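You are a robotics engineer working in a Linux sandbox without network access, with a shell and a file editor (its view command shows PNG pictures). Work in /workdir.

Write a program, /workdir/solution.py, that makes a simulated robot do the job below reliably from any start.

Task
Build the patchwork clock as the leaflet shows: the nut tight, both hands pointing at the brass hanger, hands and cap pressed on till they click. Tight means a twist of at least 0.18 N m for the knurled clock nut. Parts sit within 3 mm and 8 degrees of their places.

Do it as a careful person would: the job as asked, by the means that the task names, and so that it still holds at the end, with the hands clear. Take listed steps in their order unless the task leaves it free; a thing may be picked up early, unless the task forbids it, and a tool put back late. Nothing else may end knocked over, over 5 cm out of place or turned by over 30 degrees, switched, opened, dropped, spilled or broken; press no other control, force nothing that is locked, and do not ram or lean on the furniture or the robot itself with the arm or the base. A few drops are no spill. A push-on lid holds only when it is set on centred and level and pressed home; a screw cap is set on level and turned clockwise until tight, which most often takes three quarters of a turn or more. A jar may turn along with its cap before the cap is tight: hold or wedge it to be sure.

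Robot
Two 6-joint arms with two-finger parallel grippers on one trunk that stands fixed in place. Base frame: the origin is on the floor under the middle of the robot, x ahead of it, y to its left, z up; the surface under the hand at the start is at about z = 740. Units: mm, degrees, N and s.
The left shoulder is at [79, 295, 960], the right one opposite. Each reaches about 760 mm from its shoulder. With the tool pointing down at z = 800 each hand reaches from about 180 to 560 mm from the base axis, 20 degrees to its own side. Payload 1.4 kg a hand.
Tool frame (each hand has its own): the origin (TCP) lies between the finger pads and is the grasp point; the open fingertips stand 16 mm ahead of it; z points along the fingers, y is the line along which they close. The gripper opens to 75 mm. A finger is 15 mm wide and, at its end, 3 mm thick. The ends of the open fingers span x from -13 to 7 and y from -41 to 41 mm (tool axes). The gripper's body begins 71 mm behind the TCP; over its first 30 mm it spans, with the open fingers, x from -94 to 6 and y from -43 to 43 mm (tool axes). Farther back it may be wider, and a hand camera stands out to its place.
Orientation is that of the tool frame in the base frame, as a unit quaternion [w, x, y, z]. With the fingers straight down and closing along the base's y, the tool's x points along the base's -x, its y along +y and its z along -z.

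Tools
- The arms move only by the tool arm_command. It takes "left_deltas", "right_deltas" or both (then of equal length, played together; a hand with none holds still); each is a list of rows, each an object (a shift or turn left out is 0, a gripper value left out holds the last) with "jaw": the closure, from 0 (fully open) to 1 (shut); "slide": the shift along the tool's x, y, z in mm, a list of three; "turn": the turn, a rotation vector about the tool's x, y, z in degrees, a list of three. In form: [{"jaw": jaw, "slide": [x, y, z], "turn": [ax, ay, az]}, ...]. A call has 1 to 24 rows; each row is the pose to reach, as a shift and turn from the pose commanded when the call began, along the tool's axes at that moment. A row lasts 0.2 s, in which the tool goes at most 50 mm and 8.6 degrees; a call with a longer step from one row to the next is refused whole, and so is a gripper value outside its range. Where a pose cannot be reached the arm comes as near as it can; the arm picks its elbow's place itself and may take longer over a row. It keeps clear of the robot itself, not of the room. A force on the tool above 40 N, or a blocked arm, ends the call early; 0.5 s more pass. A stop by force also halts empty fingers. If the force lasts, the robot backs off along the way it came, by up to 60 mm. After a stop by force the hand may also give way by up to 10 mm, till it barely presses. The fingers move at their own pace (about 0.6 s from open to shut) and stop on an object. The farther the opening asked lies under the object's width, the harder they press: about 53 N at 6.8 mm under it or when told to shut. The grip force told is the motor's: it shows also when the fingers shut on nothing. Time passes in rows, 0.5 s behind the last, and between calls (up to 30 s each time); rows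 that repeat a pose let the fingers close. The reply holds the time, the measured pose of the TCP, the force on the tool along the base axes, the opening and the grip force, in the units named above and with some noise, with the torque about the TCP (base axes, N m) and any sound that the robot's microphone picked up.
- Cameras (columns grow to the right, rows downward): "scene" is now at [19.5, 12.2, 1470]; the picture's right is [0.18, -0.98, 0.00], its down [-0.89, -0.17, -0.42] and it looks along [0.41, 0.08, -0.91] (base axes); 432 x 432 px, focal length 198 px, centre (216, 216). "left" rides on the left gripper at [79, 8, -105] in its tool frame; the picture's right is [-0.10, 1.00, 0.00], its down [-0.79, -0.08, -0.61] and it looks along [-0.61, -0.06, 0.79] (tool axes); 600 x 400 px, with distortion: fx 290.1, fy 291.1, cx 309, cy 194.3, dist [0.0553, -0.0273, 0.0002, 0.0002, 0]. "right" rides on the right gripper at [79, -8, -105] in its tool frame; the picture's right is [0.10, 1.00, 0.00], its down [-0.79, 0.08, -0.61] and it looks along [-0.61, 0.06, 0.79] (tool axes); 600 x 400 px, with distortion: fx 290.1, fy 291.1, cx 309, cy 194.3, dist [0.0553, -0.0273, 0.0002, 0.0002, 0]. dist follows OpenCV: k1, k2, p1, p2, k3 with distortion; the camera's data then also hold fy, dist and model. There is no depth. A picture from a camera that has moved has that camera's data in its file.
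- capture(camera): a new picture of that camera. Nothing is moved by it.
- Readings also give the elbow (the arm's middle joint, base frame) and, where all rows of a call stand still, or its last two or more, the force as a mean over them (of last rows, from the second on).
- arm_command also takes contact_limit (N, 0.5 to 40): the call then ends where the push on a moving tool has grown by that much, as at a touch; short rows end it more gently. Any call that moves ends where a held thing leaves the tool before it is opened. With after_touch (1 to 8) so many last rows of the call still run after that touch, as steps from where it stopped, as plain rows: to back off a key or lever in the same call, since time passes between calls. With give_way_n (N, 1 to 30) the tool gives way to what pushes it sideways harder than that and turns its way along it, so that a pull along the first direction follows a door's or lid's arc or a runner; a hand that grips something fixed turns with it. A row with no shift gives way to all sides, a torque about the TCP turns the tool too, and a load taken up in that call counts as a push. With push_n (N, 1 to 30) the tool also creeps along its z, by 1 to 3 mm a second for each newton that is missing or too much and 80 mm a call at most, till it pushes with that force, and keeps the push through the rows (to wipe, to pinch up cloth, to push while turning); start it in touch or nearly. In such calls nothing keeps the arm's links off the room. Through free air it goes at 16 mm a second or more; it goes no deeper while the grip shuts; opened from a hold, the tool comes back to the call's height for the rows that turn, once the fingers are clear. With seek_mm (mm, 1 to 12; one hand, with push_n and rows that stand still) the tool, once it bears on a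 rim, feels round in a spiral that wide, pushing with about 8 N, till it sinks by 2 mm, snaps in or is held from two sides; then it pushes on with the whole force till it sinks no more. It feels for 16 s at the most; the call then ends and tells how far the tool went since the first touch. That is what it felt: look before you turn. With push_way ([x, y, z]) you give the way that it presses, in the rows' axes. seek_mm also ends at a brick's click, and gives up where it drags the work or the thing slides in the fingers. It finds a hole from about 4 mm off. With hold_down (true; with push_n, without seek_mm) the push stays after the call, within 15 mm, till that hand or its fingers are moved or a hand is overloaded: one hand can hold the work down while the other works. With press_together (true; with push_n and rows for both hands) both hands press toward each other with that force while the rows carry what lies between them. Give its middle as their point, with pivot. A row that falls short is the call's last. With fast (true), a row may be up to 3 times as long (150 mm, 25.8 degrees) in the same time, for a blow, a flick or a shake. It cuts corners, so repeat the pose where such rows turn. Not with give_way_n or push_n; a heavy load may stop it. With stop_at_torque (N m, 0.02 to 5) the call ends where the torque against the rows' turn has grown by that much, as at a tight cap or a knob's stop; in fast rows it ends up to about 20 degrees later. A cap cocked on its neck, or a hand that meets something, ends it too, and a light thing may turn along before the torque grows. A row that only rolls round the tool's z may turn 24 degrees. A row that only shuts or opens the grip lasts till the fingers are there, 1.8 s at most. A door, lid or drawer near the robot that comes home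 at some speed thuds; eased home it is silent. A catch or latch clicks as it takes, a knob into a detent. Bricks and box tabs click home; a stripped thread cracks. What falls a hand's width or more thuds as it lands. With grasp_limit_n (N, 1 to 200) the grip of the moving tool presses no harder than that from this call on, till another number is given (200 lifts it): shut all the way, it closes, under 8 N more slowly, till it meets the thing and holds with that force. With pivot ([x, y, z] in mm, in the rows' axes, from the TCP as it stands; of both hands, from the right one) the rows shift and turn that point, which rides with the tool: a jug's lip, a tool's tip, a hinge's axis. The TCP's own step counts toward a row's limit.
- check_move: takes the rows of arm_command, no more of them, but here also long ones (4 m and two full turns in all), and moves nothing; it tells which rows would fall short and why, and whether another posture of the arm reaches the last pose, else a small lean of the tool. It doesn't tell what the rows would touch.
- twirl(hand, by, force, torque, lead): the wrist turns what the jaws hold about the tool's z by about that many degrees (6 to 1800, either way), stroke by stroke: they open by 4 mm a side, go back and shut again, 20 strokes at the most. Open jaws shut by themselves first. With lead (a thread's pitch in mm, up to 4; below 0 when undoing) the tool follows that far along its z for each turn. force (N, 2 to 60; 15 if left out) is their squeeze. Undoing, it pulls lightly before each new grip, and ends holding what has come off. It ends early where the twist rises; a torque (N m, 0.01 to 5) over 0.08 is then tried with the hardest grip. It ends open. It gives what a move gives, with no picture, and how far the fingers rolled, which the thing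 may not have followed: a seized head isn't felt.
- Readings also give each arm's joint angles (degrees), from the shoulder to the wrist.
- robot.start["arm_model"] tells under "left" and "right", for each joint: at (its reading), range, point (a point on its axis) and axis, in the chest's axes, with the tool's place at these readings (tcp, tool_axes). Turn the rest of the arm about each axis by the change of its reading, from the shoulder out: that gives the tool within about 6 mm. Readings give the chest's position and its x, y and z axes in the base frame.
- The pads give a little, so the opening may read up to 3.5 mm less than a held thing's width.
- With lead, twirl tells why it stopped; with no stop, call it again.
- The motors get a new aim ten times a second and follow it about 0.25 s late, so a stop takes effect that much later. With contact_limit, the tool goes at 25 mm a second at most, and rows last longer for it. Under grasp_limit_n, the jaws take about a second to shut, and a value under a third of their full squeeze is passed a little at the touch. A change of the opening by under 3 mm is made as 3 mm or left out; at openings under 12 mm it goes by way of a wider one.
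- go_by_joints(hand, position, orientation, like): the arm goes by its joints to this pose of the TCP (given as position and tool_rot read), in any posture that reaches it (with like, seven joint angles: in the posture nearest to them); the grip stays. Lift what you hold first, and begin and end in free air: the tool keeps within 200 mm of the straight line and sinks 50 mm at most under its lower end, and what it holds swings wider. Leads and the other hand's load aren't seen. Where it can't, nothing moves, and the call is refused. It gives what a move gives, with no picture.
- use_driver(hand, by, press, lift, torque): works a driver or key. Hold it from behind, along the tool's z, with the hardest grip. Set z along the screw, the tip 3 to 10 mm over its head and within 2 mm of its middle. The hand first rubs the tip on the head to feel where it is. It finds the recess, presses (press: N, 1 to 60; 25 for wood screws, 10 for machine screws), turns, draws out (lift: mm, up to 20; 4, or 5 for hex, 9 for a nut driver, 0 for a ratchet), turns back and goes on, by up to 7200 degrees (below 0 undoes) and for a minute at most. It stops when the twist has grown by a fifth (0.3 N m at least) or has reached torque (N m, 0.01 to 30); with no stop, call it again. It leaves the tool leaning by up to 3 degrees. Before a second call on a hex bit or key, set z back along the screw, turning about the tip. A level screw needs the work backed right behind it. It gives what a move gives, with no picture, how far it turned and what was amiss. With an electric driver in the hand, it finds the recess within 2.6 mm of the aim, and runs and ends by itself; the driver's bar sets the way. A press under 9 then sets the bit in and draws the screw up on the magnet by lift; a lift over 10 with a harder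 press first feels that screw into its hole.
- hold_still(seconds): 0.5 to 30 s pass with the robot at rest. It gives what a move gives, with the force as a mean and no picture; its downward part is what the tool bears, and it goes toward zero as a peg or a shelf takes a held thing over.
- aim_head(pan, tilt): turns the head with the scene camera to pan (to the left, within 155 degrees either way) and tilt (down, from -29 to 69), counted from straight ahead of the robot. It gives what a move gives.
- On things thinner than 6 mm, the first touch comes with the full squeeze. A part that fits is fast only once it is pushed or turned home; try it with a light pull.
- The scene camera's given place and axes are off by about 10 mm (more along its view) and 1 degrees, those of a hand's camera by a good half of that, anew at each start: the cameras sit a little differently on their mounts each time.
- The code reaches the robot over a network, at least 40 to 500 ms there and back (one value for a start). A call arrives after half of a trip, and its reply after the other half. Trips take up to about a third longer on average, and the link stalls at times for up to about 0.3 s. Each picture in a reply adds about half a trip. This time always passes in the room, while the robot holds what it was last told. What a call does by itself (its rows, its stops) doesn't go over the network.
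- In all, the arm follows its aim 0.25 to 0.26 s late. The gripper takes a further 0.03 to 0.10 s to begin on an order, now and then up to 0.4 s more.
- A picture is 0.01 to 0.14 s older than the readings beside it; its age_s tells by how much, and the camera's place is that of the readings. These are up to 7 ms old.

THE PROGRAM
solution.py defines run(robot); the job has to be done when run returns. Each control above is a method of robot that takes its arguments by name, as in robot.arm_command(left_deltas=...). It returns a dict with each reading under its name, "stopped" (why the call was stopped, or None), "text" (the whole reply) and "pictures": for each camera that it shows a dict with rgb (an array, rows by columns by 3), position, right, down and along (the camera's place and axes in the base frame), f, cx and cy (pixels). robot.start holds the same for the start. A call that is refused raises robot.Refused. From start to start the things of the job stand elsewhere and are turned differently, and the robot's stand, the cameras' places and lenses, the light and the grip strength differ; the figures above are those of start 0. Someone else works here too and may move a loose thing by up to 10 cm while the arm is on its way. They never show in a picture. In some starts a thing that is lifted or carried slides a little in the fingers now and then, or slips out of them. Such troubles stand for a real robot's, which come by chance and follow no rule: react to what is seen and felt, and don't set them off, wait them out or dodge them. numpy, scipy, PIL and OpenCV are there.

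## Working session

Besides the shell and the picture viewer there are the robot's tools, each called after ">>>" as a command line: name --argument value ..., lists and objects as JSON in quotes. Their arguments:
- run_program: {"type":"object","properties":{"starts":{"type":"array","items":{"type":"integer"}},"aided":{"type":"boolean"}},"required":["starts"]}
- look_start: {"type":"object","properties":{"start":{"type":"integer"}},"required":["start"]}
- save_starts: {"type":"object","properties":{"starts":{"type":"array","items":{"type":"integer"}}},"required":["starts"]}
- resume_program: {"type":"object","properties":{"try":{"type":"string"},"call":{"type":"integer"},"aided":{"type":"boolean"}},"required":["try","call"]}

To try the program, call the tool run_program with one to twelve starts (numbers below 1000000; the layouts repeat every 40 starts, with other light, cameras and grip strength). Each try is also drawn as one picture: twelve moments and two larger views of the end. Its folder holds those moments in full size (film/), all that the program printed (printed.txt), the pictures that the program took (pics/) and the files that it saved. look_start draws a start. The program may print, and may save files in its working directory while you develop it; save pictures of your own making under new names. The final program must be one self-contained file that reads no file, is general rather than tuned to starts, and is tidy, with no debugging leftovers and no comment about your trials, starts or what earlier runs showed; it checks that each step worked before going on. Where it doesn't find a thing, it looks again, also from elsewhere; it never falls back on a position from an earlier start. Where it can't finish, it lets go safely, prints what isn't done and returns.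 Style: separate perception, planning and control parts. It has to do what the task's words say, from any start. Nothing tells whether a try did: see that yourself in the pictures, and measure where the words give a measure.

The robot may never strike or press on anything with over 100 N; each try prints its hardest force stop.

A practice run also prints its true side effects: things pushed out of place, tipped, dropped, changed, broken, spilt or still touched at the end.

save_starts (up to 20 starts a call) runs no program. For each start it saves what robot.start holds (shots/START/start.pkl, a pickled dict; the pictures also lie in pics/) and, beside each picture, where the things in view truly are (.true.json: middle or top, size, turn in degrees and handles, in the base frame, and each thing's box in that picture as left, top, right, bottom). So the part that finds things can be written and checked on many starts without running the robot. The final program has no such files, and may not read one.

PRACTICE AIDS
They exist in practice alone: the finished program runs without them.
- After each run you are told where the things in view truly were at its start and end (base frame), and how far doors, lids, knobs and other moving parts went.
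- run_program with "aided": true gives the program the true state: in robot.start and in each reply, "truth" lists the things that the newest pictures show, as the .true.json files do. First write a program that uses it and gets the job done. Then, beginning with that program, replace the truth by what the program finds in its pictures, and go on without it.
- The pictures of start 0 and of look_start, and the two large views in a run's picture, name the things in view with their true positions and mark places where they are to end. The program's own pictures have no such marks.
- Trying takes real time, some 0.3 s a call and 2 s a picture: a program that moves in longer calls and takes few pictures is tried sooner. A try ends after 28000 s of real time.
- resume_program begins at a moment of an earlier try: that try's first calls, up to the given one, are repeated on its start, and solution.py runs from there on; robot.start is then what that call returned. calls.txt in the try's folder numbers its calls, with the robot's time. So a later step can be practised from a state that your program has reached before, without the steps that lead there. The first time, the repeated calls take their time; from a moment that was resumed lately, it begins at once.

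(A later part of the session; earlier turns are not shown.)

View /workdir/tmp/a.png

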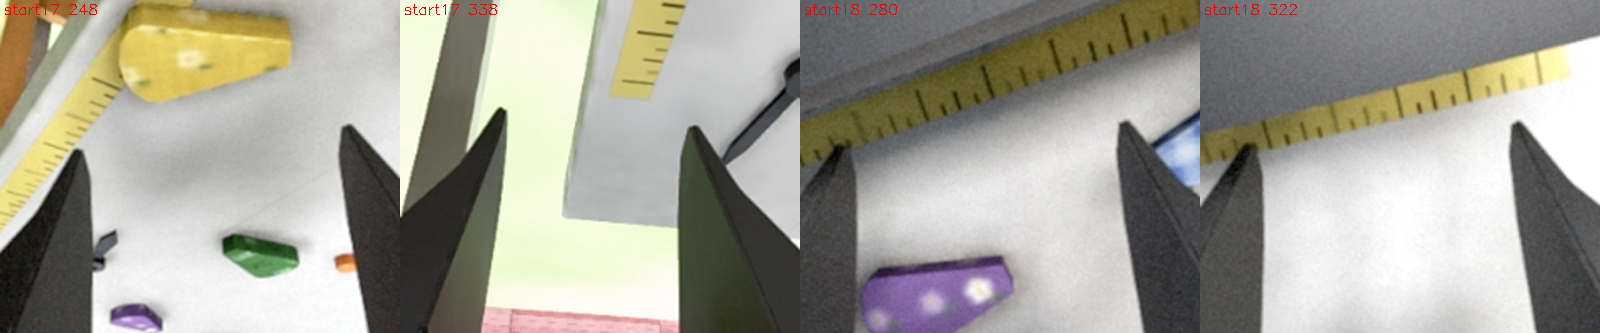

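```bash
cd /workdir && cat src/c_perception.py
```

```text
# ======================================================================== perception

# colour: hue, hue tolerance, least saturation, least and greatest value, all relative to the bare table
COLOURS = {"red": (0, 10, 0.36, 0.10, 9), "yellow": (51, 12, 0.42, 0.25, 9), "green": (116, 32, 0.26, 0.05, 9),
           "blue": (221, 20, 0.20, 0.10, 9), "purple": (269, 22, 0.22, 0.10, 9), "pink": (336, 14, 0.13, 0.15, 9),
           "brass": (35, 12, 0.55, 0.08, 1.2), "orange": (19, 10, 0.45, 0.08, 9), "wood": (39, 17, 0.14, 0.35, 9),
           "cream": (48, 28, 0.045, 0.80, 9)}


def ramp(x, middle, width):
    return np.clip((x - middle) / width + 0.5, 0, 1)


def sample(image, uv):
    uv = np.asarray(uv, np.float32)
    return cv2.remap(image, uv[..., 0], uv[..., 1], cv2.INTER_LINEAR, borderMode=cv2.BORDER_REPLICATE)


def fill_hulls(outlines, shape):
    out = np.zeros(shape, np.uint8)
    for uv in outlines:
        cv2.fillConvexPoly(out, cv2.convexHull(np.round(np.clip(uv, -3000, 3000) * 8).astype(np.int32)), 1, shift=3)
    return out


def table_colour(rgb, guess=None):
    """The colour of the bare table: the commonest light grey in the picture."""
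    pixels = rgb[:260:4, ::4].reshape(-1, 3).astype(float) + 1
    white = np.ones(3) if guess is None else guess / guess.mean()
    for tolerance in ((0.22, 0.10, 0.05) if guess is None else (0.07,)):
        balanced = pixels / white
        grey = pixels[(np.ptp(balanced, axis=1) < tolerance * balanced.max(1)) & (balanced.min(1) > 75)]
        if len(grey) < 150:
            return np.full(3, 190.0) if guess is None else guess
        colour = np.median(grey, axis=0)
        white = colour / colour.mean()
    return colour


class View:
    """A hand camera's picture, with the joint readings and the poses of the tool and the camera."""

    def __init__(self, picture, reading, tool, mount, opening, white):
        self.fx, self.fy = picture["f"], picture.get("fy", picture["f"])
        self.cx, self.cy = picture["cx"], picture["cy"]
        self.dist = np.array(picture.get("dist", np.zeros(5)), float)
        self.picture, self.raw = picture, picture["rgb"]
        self.size = np.array(self.raw.shape[1::-1])
        self.reading, self.opening = reading, opening
        level = table_colour(self.raw, white).mean() / white.mean()
        self.rgb = (self.raw / (white * level)).astype(np.float32)
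        self.hsv = cv2.cvtColor(cv2.GaussianBlur(self.rgb, (0, 0), 0.6), cv2.COLOR_RGB2HSV)
        self.place(tool, mount)

    def place(self, tool, mount):
        self.tool, self.camera = tool, tool @ mount
        pixels = np.stack(np.meshgrid(*(np.arange(1.5, size, 4) for size in self.size)), -1)
        spots = [self.on_plane(pixels, min(height, self.camera.p[2])) for height in PLATFORM_HEIGHTS]
        beyond = np.min([np.maximum(s[:, 0] - PLATFORM_FRONT, abs(s[:, 1]) - PLATFORM_END) for s in spots], axis=0)
        beyond = cv2.resize(beyond.reshape(len(pixels), -1), self.raw.shape[1::-1])
        patches = cv2.connectedComponents(((self.likeness("black") > 0.5) & (beyond < 18)).astype(np.uint8))[1]
        joined = np.isin(patches, patches[beyond < -10]) & (patches > 0)
        self.platform = (beyond < -10) | (cv2.dilate(joined.astype(np.uint8), np.ones((5, 5))) > 0)

    def local(self, points):
        return (np.asarray(points, float) - self.camera.p) @ self.camera.R

    def lens(self, X):
        """Pixels of points given in the camera's axes."""
        depth = np.maximum(X[..., 2], 5.0)
        x, y = X[..., 0] / depth, X[..., 1] / depth
        r2 = np.minimum(x * x + y * y, 2.2)
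        k1, k2, p1, p2, k3 = self.dist
        gain = 1 + r2 * (k1 + r2 * (k2 + r2 * k3))
        return np.stack([self.fx * (x * gain + 2 * p1 * x * y + p2 * (r2 + 2 * x * x)) + self.cx,
                         self.fy * (y * gain + p1 * (r2 + 2 * y * y) + 2 * p2 * x * y) + self.cy], -1)

    def project(self, points):
        return self.lens(self.local(points))

    def rays(self, uv):
        matrix = np.array([[self.fx, 0, self.cx], [0, self.fy, self.cy], [0, 0, 1]])
        flat = cv2.undistortPoints(np.asarray(uv, float).reshape(-1, 1, 2), matrix, self.dist).reshape(-1, 2)
        return np.c_[flat, np.ones(len(flat))] @ self.camera.R.T

    def on_plane(self, uv, height):
        """Where the rays of these pixels meet a level plane; far away for rays that miss it."""
        rays = self.rays(uv)
        return self.camera.p + rays * ((height - self.camera.p[2]) / np.minimum(rays[:, 2:], -0.02))

    def inside(self, uv, border=4):
        return np.all((uv > border) & (uv < self.size - 1 - border), axis=-1)

    def mask(self, solids, grow=0):
        """The pixels that convex solids, given in the room's frame, cover."""
        out = fill_hulls([self.project(solid) for solid in solids], self.raw.shape[:2])
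        if grow:
            out = cv2.dilate(out, cv2.getStructuringElement(cv2.MORPH_ELLIPSE, (2 * grow + 1,) * 2))
        return out > 0

    def hidden(self, solids=(), grow=3):
        """The pixels behind the robot's platform, the gripper or the given solids."""
        return self.platform | self.mask([self.tool(s) for s in gripper_solids(self.opening)] + list(solids), grow)

    def covered(self, mask, uv):
        ij = np.clip(np.round(uv).astype(int), 0, self.size - 1)
        return mask[ij[..., 1], ij[..., 0]]

    def likeness(self, colour):
        """For each pixel, from 0 to 1, how much it looks like this colour."""
        hue, saturation, value = np.moveaxis(self.hsv, 2, 0)
        if colour in ("black", "blacker than shade"):
            light = ramp(value, 0.48, 0.3) if colour == "black" else ramp(np.log(value + 0.02), -1.2, 2.0)
            return (1 - light) * (1 - ramp(saturation * value, 0.13, 0.08))
        if colour == "dark":
            around = cv2.blur(cv2.morphologyEx(value, cv2.MORPH_CLOSE, np.ones((35, 35))), (15, 15))
            return 1 - ramp(value / (around + 0.01), 0.62, 0.6)
        centre, tolerance, least, darkest, lightest = COLOURS[colour]
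        like = ramp(tolerance - abs(wrap(hue - centre)), 0, 0.6 * tolerance) * ramp(saturation, least, 0.7 * least)
        like *= ramp(value, darkest, 0.1) * (1 - ramp(value, lightest, 0.2))
        if colour == "cream":
            like *= 1 - ramp(saturation, 0.25, 0.06)
        return like


def outline_samples(view, solid, pose, spacing):
    """Points along a convex solid's outline in the picture: in its own frame, as pixels, and outward normals."""
    X = view.local(pose(solid))
    flat = X[:, :2] / np.maximum(X[:, 2:], 5.0) * view.fx
    corners = cv2.convexHull(flat.astype(np.float32), returnPoints=False, clockwise=False).ravel()
    ring = np.r_[corners, corners[0]]
    run = np.r_[0, np.cumsum(np.linalg.norm(np.diff(flat[ring], axis=0), axis=1))]
    at = np.linspace(0, run[-1], int(np.clip(run[-1] / spacing, 8, 250)), endpoint=False) + 0.3
    edge = np.clip(np.searchsorted(run, at) - 1, 0, len(corners) - 1)
    along = solid[ring[edge + 1]] - solid[ring[edge]]
    points = solid[ring[edge]] + along * ((at - run[edge]) / (np.diff(run)[edge] + 1e-9))[:, None]
    uv = view.project(pose(points))
    tangent = view.project(pose(points + 0.01 * along)) - uv
    tangent /= np.linalg.norm(tangent, axis=1, keepdims=True) + 1e-12
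    return points, uv, np.c_[tangent[:, 1], -tangent[:, 0]]


def find_edges(view, likeness, uv, normals, reach):
    """How far along each normal the likeness ends (pixels), and whether it clearly does; with none, any edge will do."""
    step = 0.25
    offsets = np.arange(-reach - 2, reach + 2 + step, step)
    path = uv[:, None] + normals[:, None] * offsets[None, :, None]
    colour = sample(view.rgb, path)
    slope = np.linalg.norm(colour[:, 11:-5] - colour[:, 5:-11], axis=2)
    if likeness is None:
        fall = worth = np.ones_like(slope)
    else:
        like = sample(likeness, path)
        fall = like[:, :-16] - like[:, 16:]
        worth = np.maximum(fall, 0) * (1.1 - like[:, 16:]) ** 2
    offsets = offsets[8:-8]
    best = (worth * slope * (1 - 0.3 * abs(offsets) / reach)).argmax(1)
    rows = np.arange(len(uv))
    peak = slope[rows, best]
    weight = np.maximum(slope - 0.6 * peak[:, None], 0) * (abs(offsets - offsets[best][:, None]) < 1.3)
    shift = (weight * offsets).sum(1) / (weight.sum(1) + 1e-9)
    return shift, (fall[rows, best] > 0.24) & (peak > 0.04) & (best > 0) & (best < len(offsets) - 1)


class Feature:
    """A convex solid whose outline shows against a different colour, unless the given pixels hide it."""

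    def __init__(self, solid, likeness, hidden, spacing=2.5):
        self.solid, self.likeness, self.hidden, self.spacing = solid, likeness, hidden, spacing


class Fit:
    """A fitted pose, the share of the visible outline that agrees with it, and how firmly it is fixed."""

    def __init__(self, pose, agreement=0.0, points=0, visible=0.0, information=None):
        self.pose, self.agreement, self.points, self.visible = pose, agreement, points, visible
        self.information = np.zeros((6, 6)) if information is None else information


def match_outlines(view, features_at, pose, reach):
    """Model points, the edge pixels found for them, their normals, and the counts in view and in all."""
    found, in_view, total = [], 0, 0
    for feature in features_at(pose):
        points, uv, normals = outline_samples(view, feature.solid, pose, feature.spacing)
        total += len(uv)
        keep = view.inside(uv) & ~view.covered(feature.hidden, uv)
        if not keep.any():
            continue
        points, uv, normals = points[keep], uv[keep], normals[keep]
        in_view += len(uv)
        shift, clear = find_edges(view, feature.likeness, uv, normals, reach)
        edges = uv + normals * shift[:, None]
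        clear &= ~view.covered(feature.hidden, edges)
        found.append(np.c_[points, edges, normals][clear])
    found = np.vstack(found) if found else np.zeros((0, 7))
    return found[:, :3], found[:, 3:5], found[:, 5:], in_view, total


def fit_outlines(view, features_at, start, spread, reaches=(6, 3, 2), axes=np.eye(3)):
    """Refines a pose until the features' outlines lie on the picture's edges.

    spread: how far it may lie from the start, as three shifts (mm) and three turns (degrees) along the axes.
    """
    pixel_noise = 0.7
    both = np.kron(np.eye(2), axes)
    stiffness = both @ np.diag(1 / np.square(spread)) @ both.T
    pose, fit = start, Fit(start)
    for reach in reaches:
        points, edges, normals, in_view, total = match_outlines(view, features_at, pose, reach)
        if len(points) < 6:
            return Fit(pose, visible=in_view / max(total, 1))

        def misfit(trial):
            return ((view.project(trial(points)) - edges) * normals).sum(1)

        for scale in (reach / 2, reach / 3, reach / 4):
            error = misfit(pose)
            J = np.column_stack([(misfit(pose.nudged(0.02 * axis)) - error) / 0.02 for axis in np.eye(6)])
            weight = 1 / (1 + (error / scale) ** 2) / pixel_noise ** 2
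            information = J.T @ (J * weight[:, None])
            pull = J.T @ (weight * error) + stiffness @ start.step_to(pose)
            pose = pose.nudged(-np.linalg.solve(information + stiffness, pull))
        agreeing = int((abs(misfit(pose)) < 0.9).sum())
        fit = Fit(pose, agreeing / in_view, agreeing, in_view / total, information)
    return fit


def part_features(view, kind, hidden):
    """A function that lists the outlines of a part at a given pose."""
    if kind is MEDALLION:
        foot, face = (cylinder(kind.radius, height, height, 36) for height in (0, kind.height))
        hole = Feature(cylinder(kind.hole, kind.height, kind.height, 16), view.likeness("dark"), hidden, 1.2)
        return lambda pose: [hole, Feature(face, None, hidden, 3.5),
                             Feature(foot, None, hidden | view.mask([pose(face)], 2), 3.5)]
    like = view.likeness("blacker than shade" if kind.is_hand else kind.colour)

    def features_at(pose):
        if len(kind.solids) == 1:
            return [Feature(kind.solids[0], like, hidden, 2.5 if kind.is_petal else 1.5)]
        hub, blade = kind.solids
        return [Feature(hub, like, hidden | view.mask([pose(blade)], 2), 1.2),
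                Feature(blade, like, hidden | view.mask([pose(hub)], 2))]
    return features_at


def fit_part(view, kind, start, spread, behind=(), reaches=(6, 3, 2), axes=np.eye(3)):
    """Fits a part near a given pose; behind: solids that may hide some of it."""
    return fit_outlines(view, part_features(view, kind, view.hidden(behind, 2)), start, spread, reaches, axes)


def apparent_shift(view, solid, pose, other):
    """How far apart (mm, across the line of sight) a solid's corners show in two poses."""
    pixels = np.sqrt(np.square(view.project(pose(solid)) - view.project(other(solid))).sum(1).mean())
    return float(pixels * view.local(pose.p)[2] / view.fx)


def seated_pose(view, kind, pose, behind):
    """A part's pose if the picture shows it in the given one, a hand perhaps a little turned; else None."""
    starts = [pose @ level_pose([0, 0, 0], yaw) for yaw in (range(-24, 25, 6) if kind.is_hand else [0])]
    fit = max((fit_part(view, kind, start, [1.5, 1.5, 1.5, 3, 3, 3], behind, (8, 4, 2)) for start in starts),
              key=lambda fit: fit.points * fit.agreement)
    if kind.is_petal:                                   # its pattern may have drawn the outline away
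        close = fit_part(view, kind, pose, [0.3, 0.3, 0.3, 0.5, 0.5, 0.5], behind, (2, 2))
        fit = close if close.agreement > 0.6 * fit.agreement else fit
    seen = Pose(fit.pose.p, pose.R) if kind.is_hand else fit.pose
    return fit.pose if fit.agreement > 0.45 and apparent_shift(view, kind.solids[0], pose, seen) < 2.6 else None


def fit_plate(view, start, spread, built=(), others=(), reaches=(6, 3, 2)):
    """Fits the plate by its rim, hanger, bare ribs and seated petals.

    built: the kinds and seats of the parts on it; others: solids in the room that may hide some of it.
    """
    petals = [(kind, seat) for kind, seat in built if kind.is_petal]
    petals.sort(key=lambda petal: np.linalg.norm(start(petal[1].p) - view.camera.p))
    middle = SHAFT + [solid for kind, seat in built if not kind.is_petal for solid in kind.at(seat)]
    like = {colour: view.likeness(colour) for colour in {"wood", "dark", "brass"} | {k.colour for k, _ in petals}}

    def features_at(pose):
        hidden = view.hidden([pose(solid) for solid in middle] + list(others))
        features = []
        for kind, seat in petals:
            features.append(Feature(seat(PETAL_BODY), like[kind.colour], hidden, 5))
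            hidden = hidden | view.mask([pose(seat(PETAL_BODY))], 2)
        return features + [Feature(rib, like["dark"], hidden) for rib in RIBS] + [
            Feature(PLATE_DISC, like["wood"], hidden | view.mask([pose(HANGER)], 3), 5),
            Feature(HANGER, like["brass"], hidden | view.mask([pose(PLATE_DISC)], 3), 4)]
< truncated lines 289-356 >
...find_plate(view, expected.p, 130, built)] if fit]
    if not fits:
        return None
    plate = nearest_hour(max(fits, key=lambda sighting: sighting[1].points)[1].pose, expected.yaw)
    votes = sum(hanger_votes(view, nearest_hour(fit.pose, plate.yaw)) for view, fit in fits) + 0.5 * np.eye(12)[0]
    return plate @ Pose(R=PETAL_SEATS[votes.argmax()].R)


def fit_fingers(views, nominal):
    """The camera's pose on the tool, from where the two fingers show in its pictures."""
    a, b = FINGER_EDGES[:-1], FINGER_EDGES[1:]
    counts = np.array([5, 5, 16, 4, 4, 8, 5, 8])
    points = np.vstack([np.linspace(p, q, 2 * n + 1)[1::2] for p, q, n in zip(a, b, counts)])
    along = np.repeat(b - a, counts, axis=0)
    blacks = [view.likeness("black") for view in views]

    def outline(view, mount):
        to_camera = mount.inverse()
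        uv, ahead = (np.vstack([view.lens(to_camera(f)) for f in finger_points(p, view.opening)])
                     for p in (points, points + 0.01 * along))
        tangent = (ahead - uv) / np.linalg.norm(ahead - uv, axis=1, keepdims=True)
        return uv, np.c_[tangent[:, 1], -tangent[:, 0]] * np.repeat([1, -1], len(points))[:, None]

    def contrast(mount):
        total = 0.0
        for view, black in zip(views, soft):
            uv, normals = outline(view, mount)
            total += (sample(black, (uv - 3 * normals)[None]) - sample(black, (uv + 3 * normals)[None])).sum()
        return total

    soft = [cv2.GaussianBlur(black, (0, 0), 2.5) for black in blacks]
    grid = np.arange(-15, 16, 3.0)
    mount = max((nominal.shifted([x, y, z]) for x in grid for y in grid for z in grid), key=contrast)
    spread = np.array([6, 6, 6, 0.5, 0.5, 0.5])
    for reach in (7, 3, 2):
        matches = []
        for view, black in zip(views, blacks):
            uv, normals = outline(view, mount)
            shift, clear = find_edges(view, black, uv, normals, reach)
            matches.append((uv + normals * shift[:, None], normals * clear[:, None]))

        def misfit(x):
            trial = nominal.nudged(x[:6])
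            errors = [((outline(view, trial)[0] - edges) * normals).sum(1) + x[6] * normals.any(1)
                      for view, (edges, normals) in zip(views, matches)]
            return np.r_[np.concatenate(errors), 0.5 * x[:6] / spread, x[6]]
        found = least_squares(misfit, np.r_[nominal.step_to(mount), 0], loss="cauchy", f_scale=reach / 5)
        mount = nominal.nudged(found.x[:6])
    return mount


def blobs(mask, least):
    """The pixels (column, row) of each connected patch of at least so many."""
    count, labels, stats, _ = cv2.connectedComponentsWithStats(mask.astype(np.uint8))
    for label in range(1, count):
        left, top, width, height, area = stats[label]
        if area >= least:
            yield np.argwhere(labels[top:top + height, left:left + width] == label)[:, ::-1] + [left, top]


def patch_pose(view, kind, pixels, height):
    """The level pose in which a part lying at this height best explains a patch of pixels."""
    spots = view.on_plane(pixels, height + (1.5 if kind.colour == "black" else kind.height / 2))[:, :2]
    middle = spots.mean(0)
    if kind.is_round:
        return [level_pose([*middle, height], 0)]
    axis = np.linalg.eigh(np.cov((spots - middle).T))[1][:, 1]
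    if kind.is_petal:
        return [level_pose([*(middle - 3.8 * rot_z(yaw)[:2, 0]), height], yaw)
                for yaw in bearing(axis) + np.array([0, 180, 30, 210, -30, 150])]
    poses = []
    for way in (axis, -axis):
        end = ((spots - middle) @ way).min()
        poses.append(level_pose([*(middle + way * (end + 10)), height], bearing(way)))
    return poses


class Patch:
    """Connected pixels of one colour, cut out of a picture together with their surroundings."""

    BORDER = 40

    def __init__(self, view, pixels, hidden):
        self.view, self.middle, self.area = view, pixels.mean(0), len(pixels)
        self.corner = np.maximum(pixels.min(0) - self.BORDER, 0)
        (left, top), (right, bottom) = self.corner, pixels.max(0) + self.BORDER
        self.open = ~hidden[top:bottom, left:right]
        self.mask = np.zeros_like(self.open)
        self.mask[pixels[:, 1] - top, pixels[:, 0] - left] = True

    def overlap(self, solids):
        """Intersection over union of the patch and the outline of some solids."""
        model = fill_hulls([self.view.project(solid) - self.corner for solid in solids], self.mask.shape) > 0
        model &= self.open
        return np.count_nonzero(model & self.mask) / np.count_nonzero(model | self.mask)

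    def share_of(self, kind, spot):
        """The patch's size over that of a part lying level at a spot."""
        return self.area / max(self.view.mask(kind.at(Pose(spot - UP * kind.height / 2))).sum(), 1)


def colour_mask(view, kind):
    """The pixels of a part's colour, with the white stripes and dots of a petal's pattern filled in."""
    mask = (view.likeness(kind.colour) > 0.5).astype(np.uint8)
    width = int(np.clip(7 * view.fx / (view.camera.p[2] - TABLE_HEIGHT), 5, 17)) | 1 if kind.is_petal else 1
    return cv2.morphologyEx(mask, cv2.MORPH_CLOSE, np.ones((width, width))) > 0


def find_parts(view, kind, height, wanted, behind=()):
    """Every fit of this kind of part lying level at the given height, at places that wanted(point) accepts."""
    hidden = view.hidden(behind)
    if kind is MEDALLION:
        candidates = (view.hsv[..., 2] < 0.75 * cv2.blur(view.hsv[..., 2], (15, 15))) & ~hidden
    else:
        candidates = colour_mask(view, kind) & ~hidden
    features_at = part_features(view, kind, hidden)
    fits = []
    for pixels in blobs(candidates, 4 if kind is MEDALLION else 12):
        spot = view.on_plane(pixels.mean(0), height + kind.height)[0]
        if not wanted(spot):
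            continue
        if kind is MEDALLION:
            start = level_pose(spot - UP * kind.height, 0)
            hole = view.mask([start(cylinder(kind.hole, kind.height, kind.height))]).sum()
            if not 0.25 * hole < len(pixels) < 2.0 * hole:
                continue
        else:
            patch = Patch(view, pixels, hidden)
            if not 0.3 < patch.share_of(kind, spot) < 2.5:
                continue
            start = max(patch_pose(view, kind, pixels, height), key=lambda pose: patch.overlap(kind.at(pose)))
        spread = [10, 10, kind.depth_spread, 0.3, 0.3, 0.1 if kind.is_round else 30]
        fit = fit_outlines(view, features_at, start, spread, (8, 4, 2, 2) if kind.is_petal else (5, 3, 2))
        if kind is not MEDALLION and patch.overlap(kind.at(fit.pose)) < 0.5:
            continue
        if fit.agreement > (0.7 if kind is MEDALLION else 0.45) and fit.visible > 0.45 and abs(fit.pose.p[2] - height) < 8:
            fits.append(fit)
    return fits


def crossing(patches):
    """The point nearest to the rays through some patches, and by how far it misses the farthest."""
    rays = [patch.view.rays(patch.middle)[0] for patch in patches]
    across = np.array([np.eye(3) - np.outer(ray, ray) / (ray @ ray) for ray in rays])
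    origins = np.array([patch.view.camera.p for patch in patches])
    point = np.linalg.solve(across.sum(0) + 1e-6 * np.eye(3), np.einsum("nij,nj->i", across, origins))
    return point, np.linalg.norm(np.einsum("nij,nj->ni", across, point - origins), axis=1).max()


def fit_patches(kind, patches, point):
    """The pose, at any tilt, in which a part near a point best explains its patches, and how well it does."""
    def score(pose):
        solids = kind.at(pose)
        sunk = max(TABLE_HEIGHT - 2 - min(solid[:, 2].min() for solid in solids), 0)
        return np.mean([patch.overlap(solids) for patch in patches]) - 0.01 * sunk - 0.0003 * pose.tilt

    def improved(pose):
        for size in (4.0, 2.0, 1.0, 0.5):
            steps = np.vstack([np.eye(6), -np.eye(6)]) * [size, size, size, 3 * size, 3 * size, 3 * size]
            for _ in range(10):
                trial = max([pose] + [pose.nudged(step) for step in steps], key=score)
                if trial is pose:
                    break
                pose = trial
        return pose

    tilts = [np.eye(3)] + [from_rotvec(tilt * rot_z(way)[:, 0]) for tilt in (20, 40, 60, 85) for way in range(0, 360, 45)]
    turns = [tilt @ rot_z(yaw) for tilt in tilts for yaw in range(0, 360, 360 if kind.is_round else 20)]
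    starts = sorted((Pose(point - R @ kind.middle, R) for R in turns), key=score)
    views = [patch.view for patch in patches]
    fits = [fit_in_views(views, kind, improved(start)) for start in starts[-8:]]
    return max((((agreement + score(pose)) / 2, pose) for agreement, pose in fits), key=lambda fit: fit[0])


def fit_in_views(views, kind, pose):
    """Refines a pose by the part's outlines in several pictures; also gives how well they agree with it."""
    camera_noise = np.diag(np.square([1.5, 1.5, 1.5, 1, 1, 1]))
    for spread in ([5, 5, 5, 12, 12, 12], [3, 3, 3, 6, 6, 6]):
        fits = [fit_part(view, kind, pose, spread, (), (6, 4, 2)) for view in views]
        fits = [fit for fit in fits if fit.visible > 0.5]
        weights = [fit.agreement ** 4 * np.linalg.inv(np.linalg.inv(fit.information + 1e-4 * np.eye(6)) + camera_noise)
                   for fit in fits]
        pull = sum((weight @ pose.step_to(fit.pose) for weight, fit in zip(weights, fits)), np.zeros(6))
        pose = pose.nudged(np.linalg.solve(sum(weights) + 0.002 * np.eye(6), pull))
    return sum(fit.agreement for fit in fits) / (len(fits) + 0.3), pose


def shows_slot(view, kind, pose):
    """From 1 to -1: whether the picture shows the dark slot in the underside of a petal, where it should."""
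    facing = pose.R[:, 2] @ (pose.p - view.camera.p) / np.linalg.norm(pose.p - view.camera.p)
    uv = view.project(pose([[[x, y, 0] for x in range(-3, 12, 2)] for y in np.arange(-8, 8.1, 1)]))
    if not kind.is_petal or facing < 0.3 or not view.inside(uv).all() or view.covered(view.hidden(), uv).any():
        return 0.0
    across = np.percentile(sample(view.hsv[..., 2], uv), 70, axis=1)
    return float(2 * ramp(1 - across[4:-4].min() / min(across[:4].max(), across[-4:].max()), 0.33, 0.2) - 1)


def right_side_up(views, kind, pose, likely_up):
    """A pose or its overturned twin: as a petal's slot tells, or else the one that is nearer to what is likely."""
    twin = kind.overturned(pose)
    votes = sum(shows_slot(view, kind, pose) - shows_slot(view, kind, twin) for view in views)
    return pose if votes + 0.5 * pose.R[:, 2] @ likely_up > 0 else twin


def find_strays(views, kind, known):
    """Poses, the likeliest first, of parts that lie anyhow, from pictures of one place taken from several sides.

    known: the solids of things that look alike but are accounted for.
    """
    patches = []
    for view in views:
        hidden = view.hidden(known)
        patches.append([Patch(view, pixels, hidden) for pixels in blobs(colour_mask(view, kind) & ~hidden, 12)])
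    found, tried = [], []
    for these, those in itertools.combinations(patches, 2):
        for pair in itertools.product(these, those):
            point, miss = crossing(pair)
            if (miss > 6 or not TABLE_HEIGHT - 8 < point[2] < FACE_HEIGHT + 60
                    or any(np.linalg.norm(point - other) < 12 for other in tried)
                    or not all(0.25 < patch.share_of(kind, point) < 2.2 for patch in pair)):
                continue
            tried.append(point)
            nearest = [min(some, key=lambda p: np.linalg.norm(p.view.project(point) - p.middle))
                       for some in patches if some]
            found.append(fit_patches(kind, [p for p in nearest if p in pair or crossing([*pair, p])[1] < 9], point))
    poses = []
    for score, pose in sorted(found, key=lambda f: -f[0]):
        if score > 0.55 and all(np.linalg.norm(pose(kind.middle) - other(kind.middle)) > 12 for other in poses):
            poses.append(pose)
    return poses


def gather_sightings(views, kinds, plate, behind):
    """Kinds and poses of the parts that the pictures show on the table, the surest first."""
    groups = []
    for view in views:
        def wanted(point):
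            return (np.linalg.norm(point - view.camera.p) < 620 and point[0] < 850 and abs(point[1]) < 720
                    and flat_distance(point, plate.p) > PLATE_RADIUS - 10)
        for kind in kinds:
            for fit in find_parts(view, kind, TABLE_HEIGHT, wanted, behind):
                weight = (fit.agreement * fit.visible) ** 2 * 300 / np.linalg.norm(fit.pose.p - view.camera.p)
                group = next((g for g in groups if g[0] is kind and flat_distance(g[1][0][1].p, fit.pose.p) < 18), None)
                if group is None:
                    groups.append((kind, [(weight, fit.pose)]))
                else:
                    group[1].append((weight, fit.pose))
    groups.sort(key=lambda group: -sum(weight for weight, _ in group[1]))
    best = [(kind, max(seen, key=lambda s: s[0])[1]) for kind, seen in groups]
    return [(kind, level_pose([*pose.p[:2], TABLE_HEIGHT], pose.yaw)) for kind, pose in best]


def calibrate(arms, sightings):
    """Each arm's kinematics and the plate's pose, from (arm, view, fit) sightings of the level plate.

    Also gives the sightings that agree with these; the others date from before or after the plate was moved.
    """
    def terms_of(arm, view, fit):
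        lever = np.eye(6)
        lever[:3, 3:] = np.radians(np.cross(np.eye(3), fit.pose.p - view.camera.p).T)
        arm_noise = np.diag(np.square([0.6, 0.6, 0.6, 0.12, 0.12, 0.12]))
        noise = np.linalg.inv(fit.information + 1e-3 * np.eye(6)) * 4 + lever @ arm_noise @ lever.T
        return arm, view.reading, view.tool.inverse() @ fit.pose, np.linalg.inv(np.linalg.cholesky(noise))

    def models(x):
        return [Kinematics(arm.side, Kinematics.USUAL_OFFSETS + Kinematics.OFFSET_SPREADS * deviations)
                for arm, deviations in zip(arms, x[3:].reshape(-1, 6))]

    def misses(x, terms):
        level, kin = level_pose([x[0], x[1], FACE_HEIGHT], x[2]), dict(zip(arms, models(x)))
        return [level.step_to(kin[arm].forward(reading + kin[arm].offsets) @ seen) for arm, reading, seen, _ in terms]

    def misfit(x):
        return np.concatenate([term[3] @ miss for term, miss in zip(terms, misses(x, terms))] + [x[3:]])

    x = np.zeros(3 + 6 * len(arms))
    while sightings:
        terms = [terms_of(*sighting) for sighting in sightings]
        x[:3] = np.r_[np.median([fit.pose.p[:2] for _, _, fit in sightings], axis=0), sightings[0][2].pose.yaw]
        x = least_squares(misfit, x, loss="soft_l1", f_scale=2).x
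        off = np.linalg.norm(np.array(misses(x, terms))[:, :2], axis=1)
        if off.max() < 7:
            break
        sightings = [sighting for sighting, miss in zip(sightings, off) if miss < max(7, 0.8 * off.max())]
    return models(x), level_pose([x[0], x[1], FACE_HEIGHT], x[2]), sightings
```

```bash
cd /workdir && wc -l src/*.py && df -h . | tail -1 && cat src/a_geometry.py
```

```text
   211 src/a_geometry.py
   116 src/b_shapes.py
   640 src/c_perception.py
   551 src/d_planning.py
   305 src/e_control.py
   750 src/f_task.py
  2573 total
/dev/vda        252G   14G   68G  17% /
import itertools

import cv2
import numpy as np
from scipy.optimize import least_squares

# ======================================================================== geometry

UP = np.array([0.0, 0.0, 1.0])
TOOL_DOWN = np.diag([-1.0, 1.0, -1.0])


def rot_x(deg):
    c, s = np.cos(np.radians(deg)), np.sin(np.radians(deg))
    return np.array([[1, 0, 0], [0, c, -s], [0, s, c]])


def rot_y(deg):
    c, s = np.cos(np.radians(deg)), np.sin(np.radians(deg))
    return np.array([[c, 0, s], [0, 1, 0], [-s, 0, c]])


def rot_z(deg):
    c, s = np.cos(np.radians(deg)), np.sin(np.radians(deg))
    return np.array([[c, -s, 0], [s, c, 0], [0, 0, 1]])


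def from_rotvec(deg):
    return cv2.Rodrigues(np.radians(np.asarray(deg, float)))[0]


def to_rotvec(R):
    axis = np.array([R[2, 1] - R[1, 2], R[0, 2] - R[2, 0], R[1, 0] - R[0, 1]]) / 2
    sine, cosine = np.linalg.norm(axis), (np.trace(R) - 1) / 2
    if sine < 1e-4 and cosine < 0:
        return np.degrees(cv2.Rodrigues(R)[0].ravel())
    return axis * np.degrees(np.arctan2(sine, cosine)) / max(sine, 1e-12)


def from_quaternion(quat):
    w, *v = np.asarray(quat, float) / np.linalg.norm(quat)
    K = np.array([[0, -v[2], v[1]], [v[2], 0, -v[0]], [-v[1], v[0], 0]])
    return np.eye(3) + 2 * w * K + 2 * K @ K


def to_quaternion(R):
    turn = np.radians(to_rotvec(R))
    angle = np.linalg.norm(turn)
    return [float(np.cos(angle / 2)), *map(float, turn * np.sin(angle / 2) / max(angle, 1e-12))]


def nearest_rotation(M):
    u, _, v = np.linalg.svd(M)
    return u @ v


def wrap(deg):
    return (deg + 180.0) % 360.0 - 180.0


def bearing(v):
    return float(np.degrees(np.arctan2(v[1], v[0])))


def flat_distance(a, b):
    return float(np.hypot(a[0] - b[0], a[1] - b[1]))


class Pose:
    """A rigid frame: origin p (mm) and axes R (columns) in its parent frame."""

    def __init__(self, p=(0, 0, 0), R=None):
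        self.p = np.array(p, float)
        self.R = np.eye(3) if R is None else R

    def __matmul__(self, other):
        return Pose(self.p + self.R @ other.p, self.R @ other.R)

    def __call__(self, points):
        return np.asarray(points, float) @ self.R.T + self.p

    def inverse(self):
        return Pose(-self.R.T @ self.p, self.R.T)

    def shifted(self, offset):
        return Pose(self.p + offset, self.R)

    def raised(self, height):
        return self.shifted(UP * height)

    def nudged(self, step):
        """Shifted by step[:3] and turned about its own origin by step[3:], in the parent's axes."""
        return Pose(self.p + step[:3], from_rotvec(step[3:]) @ self.R)

    def swung(self, point, angle):
        """Turned about the upright through one of its own points."""
        return Pose(self(point), rot_z(angle) @ self.R) @ Pose(-np.asarray(point, float))

    def step_to(self, other):
        return np.r_[other.p - self.p, to_rotvec(other.R @ self.R.T)]

    @property
    def yaw(self):
        return bearing(self.R[:, 0])

    @property
    def tilt(self):
        return float(np.degrees(np.arccos(np.clip(self.R[2, 2], -1, 1))))


def level_pose(p, yaw):
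    return Pose(p, rot_z(yaw))


class Kinematics:
    """Closed-form kinematics of one arm. Joints: base, shoulder, elbow, wrist pitch, wrist yaw, roll.

    offsets: the true joint angles less the readings. The readings of the tool's place are right at one pose.
    """

    SHOULDER_OUT = 20.0
    UPPER_ARM = 264.0
    FOREARM = np.array([245.0, 0.0, 60.0])
    WRIST = 74.0
    HAND = np.array([166.3, 0.0, -44.0])
    FLANGE_TO_TOOL = np.array([[0.0, 0, 1], [0, 1, 0], [-1, 0, 0]])
    FOOT_TILT = -1.1
    USUAL_OFFSETS = np.array([0, 1.1, 0, 0, 0, 0])
    OFFSET_SPREADS = np.array([0.5, 0.35, 0.45, 2.5, 1.5, 2.8])

    def __init__(self, side, offsets=USUAL_OFFSETS):
        self.sign = 1 if side == "right" else -1
        self.base = np.array([60.0, -300.0 * self.sign, 960.0])
        self.low = np.array([-148.0, -88, -62, -88, -88, -118])    # the elbow is kept from straightening
        self.high = np.array([148.0, 118, 85, 88, 88, 118])
        self.offsets, self.foot = offsets, Pose()
        trusted, tilt = Pose([400, self.base[1], 860], TOOL_DOWN), rot_y(self.FOOT_TILT)
        self.foot = Pose(trusted.p - tilt @ self.forward(self.inverse(trusted) + offsets).p, tilt)

    def joints_from_reading(self, angles):
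        s = self.sign
        return np.array([s * angles[0], angles[1], angles[3] - 90, angles[4], s * (90 - angles[5]), s * angles[6]])

    def reading_from_joints(self, q):
        s = self.sign
        return [float(v) for v in (s * q[0], q[1], 0, q[2] + 90, q[3], 90 - s * q[4], s * q[5])]

    def chain(self, q):
        """The tool's pose, and a point and the direction of each joint's axis."""
        R1 = rot_z(q[0])
        R2 = R1 @ rot_y(q[1])
        R3 = R2 @ rot_y(q[2])
        R4 = R3 @ rot_y(q[3])
        R5 = R4 @ rot_z(q[4])
        R6 = R5 @ rot_x(q[5])
        shoulder = self.base + R1[:, 0] * self.SHOULDER_OUT
        elbow = shoulder + R2[:, 2] * self.UPPER_ARM
        pitch = elbow + R3 @ self.FOREARM
        wrist = pitch + R4[:, 0] * self.WRIST
        points = np.array([self.base, shoulder, elbow, pitch, wrist, wrist])
        axes = np.array([UP, R1[:, 1], R1[:, 1], R1[:, 1], R4[:, 2], R5[:, 0]])
        return self.foot @ Pose(wrist + R6 @ self.HAND, R6 @ self.FLANGE_TO_TOOL), self.foot(points), axes @ self.foot.R.T

    def forward(self, q):
        return self.chain(q)[0]

    def as_read(self, reading):
        """The tool's pose as the robot reckons it from readings or commands of the joints."""
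        return self.foot.inverse() @ self.forward(reading)

    def jacobian(self, q, point=None):
        """Shift of a point on the tool (mm) and turn of the tool (degrees) for each degree of each joint."""
        tool, points, axes = self.chain(q)
        point = tool.p if point is None else point
        return np.vstack([np.cross(axes, point - points).T * np.pi / 180, axes.T])

    def inverse(self, tool):
        """The joints for a pose, whatever their ranges; the arm is stretched out toward a pose beyond its reach."""
        tool = self.foot.inverse() @ tool
        flange = tool.R @ self.FLANGE_TO_TOOL.T
        wrist = tool.p - flange @ self.HAND - self.base
        q1 = bearing(wrist)
        M = rot_z(-q1) @ flange
        pitch = np.arctan2(-M[2, 0], M[0, 0])
        x = np.hypot(wrist[0], wrist[1]) - self.SHOULDER_OUT - self.WRIST * np.cos(pitch)
        z = wrist[2] + self.WRIST * np.sin(pitch)
        a, b = self.UPPER_ARM, np.hypot(*self.FOREARM[::2])
        span = min(max(np.hypot(x, z), 40), a + b - 0.1)
        q2 = np.arctan2(x, z) - np.arccos((a * a + span * span - b * b) / (2 * a * span))
        q3 = np.pi - np.arccos((a * a + b * b - span * span) / (2 * a * b)) - np.arctan2(*self.FOREARM[::2])
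        q5, q6 = np.arcsin(min(max(M[1, 0], -1), 1)), np.arctan2(-M[1, 2], M[1, 1])
        return np.r_[q1, np.degrees([q2, q3, pitch - q2 - q3, q5, q6])]

    def margin(self, q):
        """Degrees left to the nearest end of a joint's range."""
        return float(min((q - self.offsets - self.low).min(), (self.high + self.offsets - q).min()))

    def nearest(self, tool, point):
        """Joints for a pose; where it is out of reach, the tool leans so that the point on it keeps its place."""
        q, low, high = self.inverse(tool), self.low + self.offsets + 3, self.high + self.offsets - 3
        if self.margin(q) >= 3:
            return q
        q, weight = np.clip(q, low, high), np.array([1, 1, 1, 0.15, 0.15, 0.15])
        for _ in range(15):
            now = self.forward(q)
            error = np.r_[tool(point) - now(point), to_rotvec(tool.R @ now.R.T)] * weight
            J = self.jacobian(q, now(point)) * weight[:, None]
            pull = J.T @ error
            J[:, ((q <= low) & (pull < 0)) | ((q >= high) & (pull > 0))] = 0
            q = np.clip(q + np.clip(np.linalg.solve(J.T @ J + 0.01 * np.eye(6), J.T @ error), -8, 8), low, high)
        return q
```

```bash
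cd /workdir && cat src/b_shapes.py
```

```text
# ======================================================================== the kit and the gripper


def prism(outline, bottom, top):
    outline = np.asarray(outline, float)
    return np.vstack([np.c_[outline, np.full(len(outline), float(z))] for z in (bottom, top)])


def mirrored(half):
    return list(half) + [(x, -y) for x, y in reversed(half) if y]


def circle(radius, corners=24):
    a = np.arange(corners) * 2 * np.pi / corners
    return radius * np.c_[np.cos(a), np.sin(a)]


def cylinder(radius, bottom, top, corners=24):
    return prism(circle(radius, corners), bottom, top)


class Kind:
    """A sort of part, as convex solids. Its frame lies in its underside, x toward a wide end or a point."""

    def __init__(self, name, colour, solids, hole=0.0, count=1):
        self.name, self.colour, self.solids, self.hole, self.count = name, colour, solids, hole, count
        points = np.vstack(solids)
        self.height = float(points[:, 2].max())
        self.radius = float(np.hypot(points[:, 0], points[:, 1]).max())
        self.is_petal, self.is_hand = name.endswith("petal"), name.endswith("hand")
        self.is_round = not (self.is_petal or self.is_hand)
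        self.depth_spread = 1.5 if self.is_petal else 0.1       # only a large outline tells how far away it is
        self.middle = np.array([0.35 * self.radius if self.is_hand else 4.0 * self.is_petal, 0, self.height / 2])

    def overturned(self, pose):
        """The pose with the same outline and the other side up."""
        return pose @ Pose(UP * (10.5 if self.is_petal else self.height), rot_x(180))

    def at(self, pose):
        return [pose(solid) for solid in self.solids]


PETAL_OUTLINE = np.array(mirrored([(-29.45, 5.8), (18.7, 18.65), (23.4, 16.9), (27.2, 11.7), (29.45, 3.8)]))
PETAL_BODY = np.vstack([prism(PETAL_OUTLINE, 0, 10.5), prism(0.4 * PETAL_OUTLINE, 11.5, 12)])
PETAL_COLOURS = ("red", "yellow", "green", "blue", "purple", "pink")
PETALS = [Kind(colour + " petal", colour, [PETAL_BODY], count=2) for colour in PETAL_COLOURS]
HUB = cylinder(9.0, 0, 6.2)
MEDALLION = Kind("medallion", "cream", [cylinder(28.0, 0, 8, 36)], hole=5.3)
NUT = Kind("nut", "brass", [cylinder(12.6, 0, 8)], hole=5.2)
HOUR_HAND = Kind("hour hand", "black", [HUB, prism(mirrored([(7, 3.05), (35, 6), (50, 0)]), 0.6, 2)], hole=3.55)
MINUTE_HAND = Kind("minute hand", "black", [HUB, prism(mirrored([(7, 3.0), (53.3, 4), (76, 0)]), 0.6, 2)], hole=2.55)
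CAP = Kind("cap", "orange", [np.vstack([cylinder(7.3, 0, 8), cylinder(3.6, 9.2, 9.5, 12)])], hole=1.5)
FASTENERS = [NUT, HOUR_HAND, MINUTE_HAND, CAP]
KINDS = [*PETALS, MEDALLION, *FASTENERS]            # in the leaflet's order

# The plate's frame lies in its face, at the shaft, with x toward the hanger.
TABLE_HEIGHT = 740.0
FACE_HEIGHT = TABLE_HEIGHT + 23.5
PLATE_RADIUS = 94.0
PLATE_DISC = np.vstack([cylinder(PLATE_RADIUS, -6.8, -0.9, 96), cylinder(PLATE_RADIUS - 0.9, -7.7, 0, 96)])
HANGER = prism(mirrored([(90, 11), (113, 11), (118.5, 9.5), (122.5, 5.5), (124, 0)]), -5.5, -2.5)
RIB_HEIGHT = 5.4
RIBS = [prism(mirrored([(47.45, 2), (66.8, 2)]), 0, RIB_HEIGHT) @ rot_z(-30 * hour).T for hour in range(12)]
PETAL_SEATS = [level_pose(rot_z(-30 * hour)[:, 0] * 53.5, -30 * hour) for hour in range(12)]
SHAFT_STEPS = [(1.2, 50.5), (2.25, 45.5), (3.25, 37.5), (4.9, 28.7)]        # the radius and the top of each
SHAFT = [cylinder(radius, 0, top, 12) for radius, top in SHAFT_STEPS]
SHAFT_HEIGHT = SHAFT_STEPS[0][1]
SEATS = {kind: PETAL_SEATS[hour::6] for hour, kind in enumerate(PETALS)}
SEATS.update({kind: [Pose([0, 0, height])] for kind, height in (
    (MEDALLION, 12.0), (NUT, 20.0), (HOUR_HAND, 30.0), (MINUTE_HAND, 38.0), (CAP, 46.0))})
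FREE_DROPS = {MEDALLION: 12.0, NUT: 24.7, HOUR_HAND: 31.5, MINUTE_HAND: 40.0, CAP: 47.0}    # how low each goes with no force

# One finger in tool axes, y counted from its pad: the edges that the hand camera sees, and its bulk.
FINGER_EDGES = np.array([[5.64, 17.05, -34.5], [5.61, 12.05, -22.5], [5.45, 7.67, -11.6], [5.44, 2.73, 15.86],
                         [4.54, 0.34, 16.03], [-5.62, 0.28, 15.94], [-18.41, 0.25, 1.66], [-28.4, 0.92, -9.5],
                         [-49.51, 2.18, -34.5]])
FINGER_SOLIDS = [np.array([[5.5, 0, 16], [5.5, 2.8, 16], [-5.6, 0, 16], [-5.6, 2.8, 16],
                           [5.5, 0, -11.6], [5.5, 7.7, -11.6], [-30, 0, -11.6], [-30, 7.7, -11.6]]),
                 np.array([[5.5, 0, -11.6], [5.5, 7.7, -11.6], [-30, 0, -11.6], [-30, 7.7, -11.6],
                           [6, 0, -72], [6, 34, -62], [6, 34, -72], [-82, 0, -72], [-82, 24, -72]])]
PAD_OUTLINE = np.array([[5.5, 0, -11.6], [5.5, 0, 16], [-5.6, 0, 16], [-30, 0, -11.6]])
PALM = prism(mirrored([(-94, 48), (10, 48)]), -100, -63)
CAMERA_BODY = np.array([[x, y, z] for y in (-30, 30) for x, z in ((62, -118), (96, -92), (110, -110), (76, -136))])
# What the robot keeps apart: points of the hand, each with its least distance to the platform and to the arm's foot.
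HAND_SPHERES = np.array([[x, side * y, z, platform, foot] for side in (-1, 1) for x, y, z, platform, foot in (
    (95, 12, -122, 15, 62), (-6, 34, 0, 25, 64), (-1, 53, -54, 19, 81), (-85, 50, -59, 22, 84), (-42, 16, -65, 57, 116))])
KEEP_OUT_MIDDLE, KEEP_OUT_HALF_SIZE = np.array([0, 0, 823.5]), np.array([157, 427, 30.5])
PLATFORM_FRONT, PLATFORM_END, PLATFORM_HEIGHTS = 167.0, 420.0, (793.5, 854.0)      # the black slab under the arms
FINGERTIP = np.array([0.0, 0.0, 16.0])
FULL_OPENING = 75.0


def finger_points(points, opening):
    """The given points of a finger, for both fingers, in tool axes."""
    return [(points + [0, opening / 2, 0]) * [1, side, 1] for side in (-1, 1)]


def gripper_solids(opening):
    return [PALM] + [solid for piece in FINGER_SOLIDS for solid in finger_points(piece, opening)]


def filled(solid, steps):
    """Points on the straight lines between all corners of a convex solid."""
    a, b = np.triu_indices(len(solid), 1)
    points = np.linspace(solid[a], solid[b], steps).reshape(-1, 3)
    return np.unique(np.round(points / 1.5), axis=0) * 1.5


FINGER_CLOUD = np.vstack([FINGER_SOLIDS[0], filled(FINGER_SOLIDS[0], 7), filled(FINGER_SOLIDS[1], 7)])
BODY_CLOUD = np.vstack([filled(PALM, 5), filled(CAMERA_BODY, 4)])


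def gripper_cloud(opening):
    return np.vstack([BODY_CLOUD, *finger_points(FINGER_CLOUD, opening)])
```

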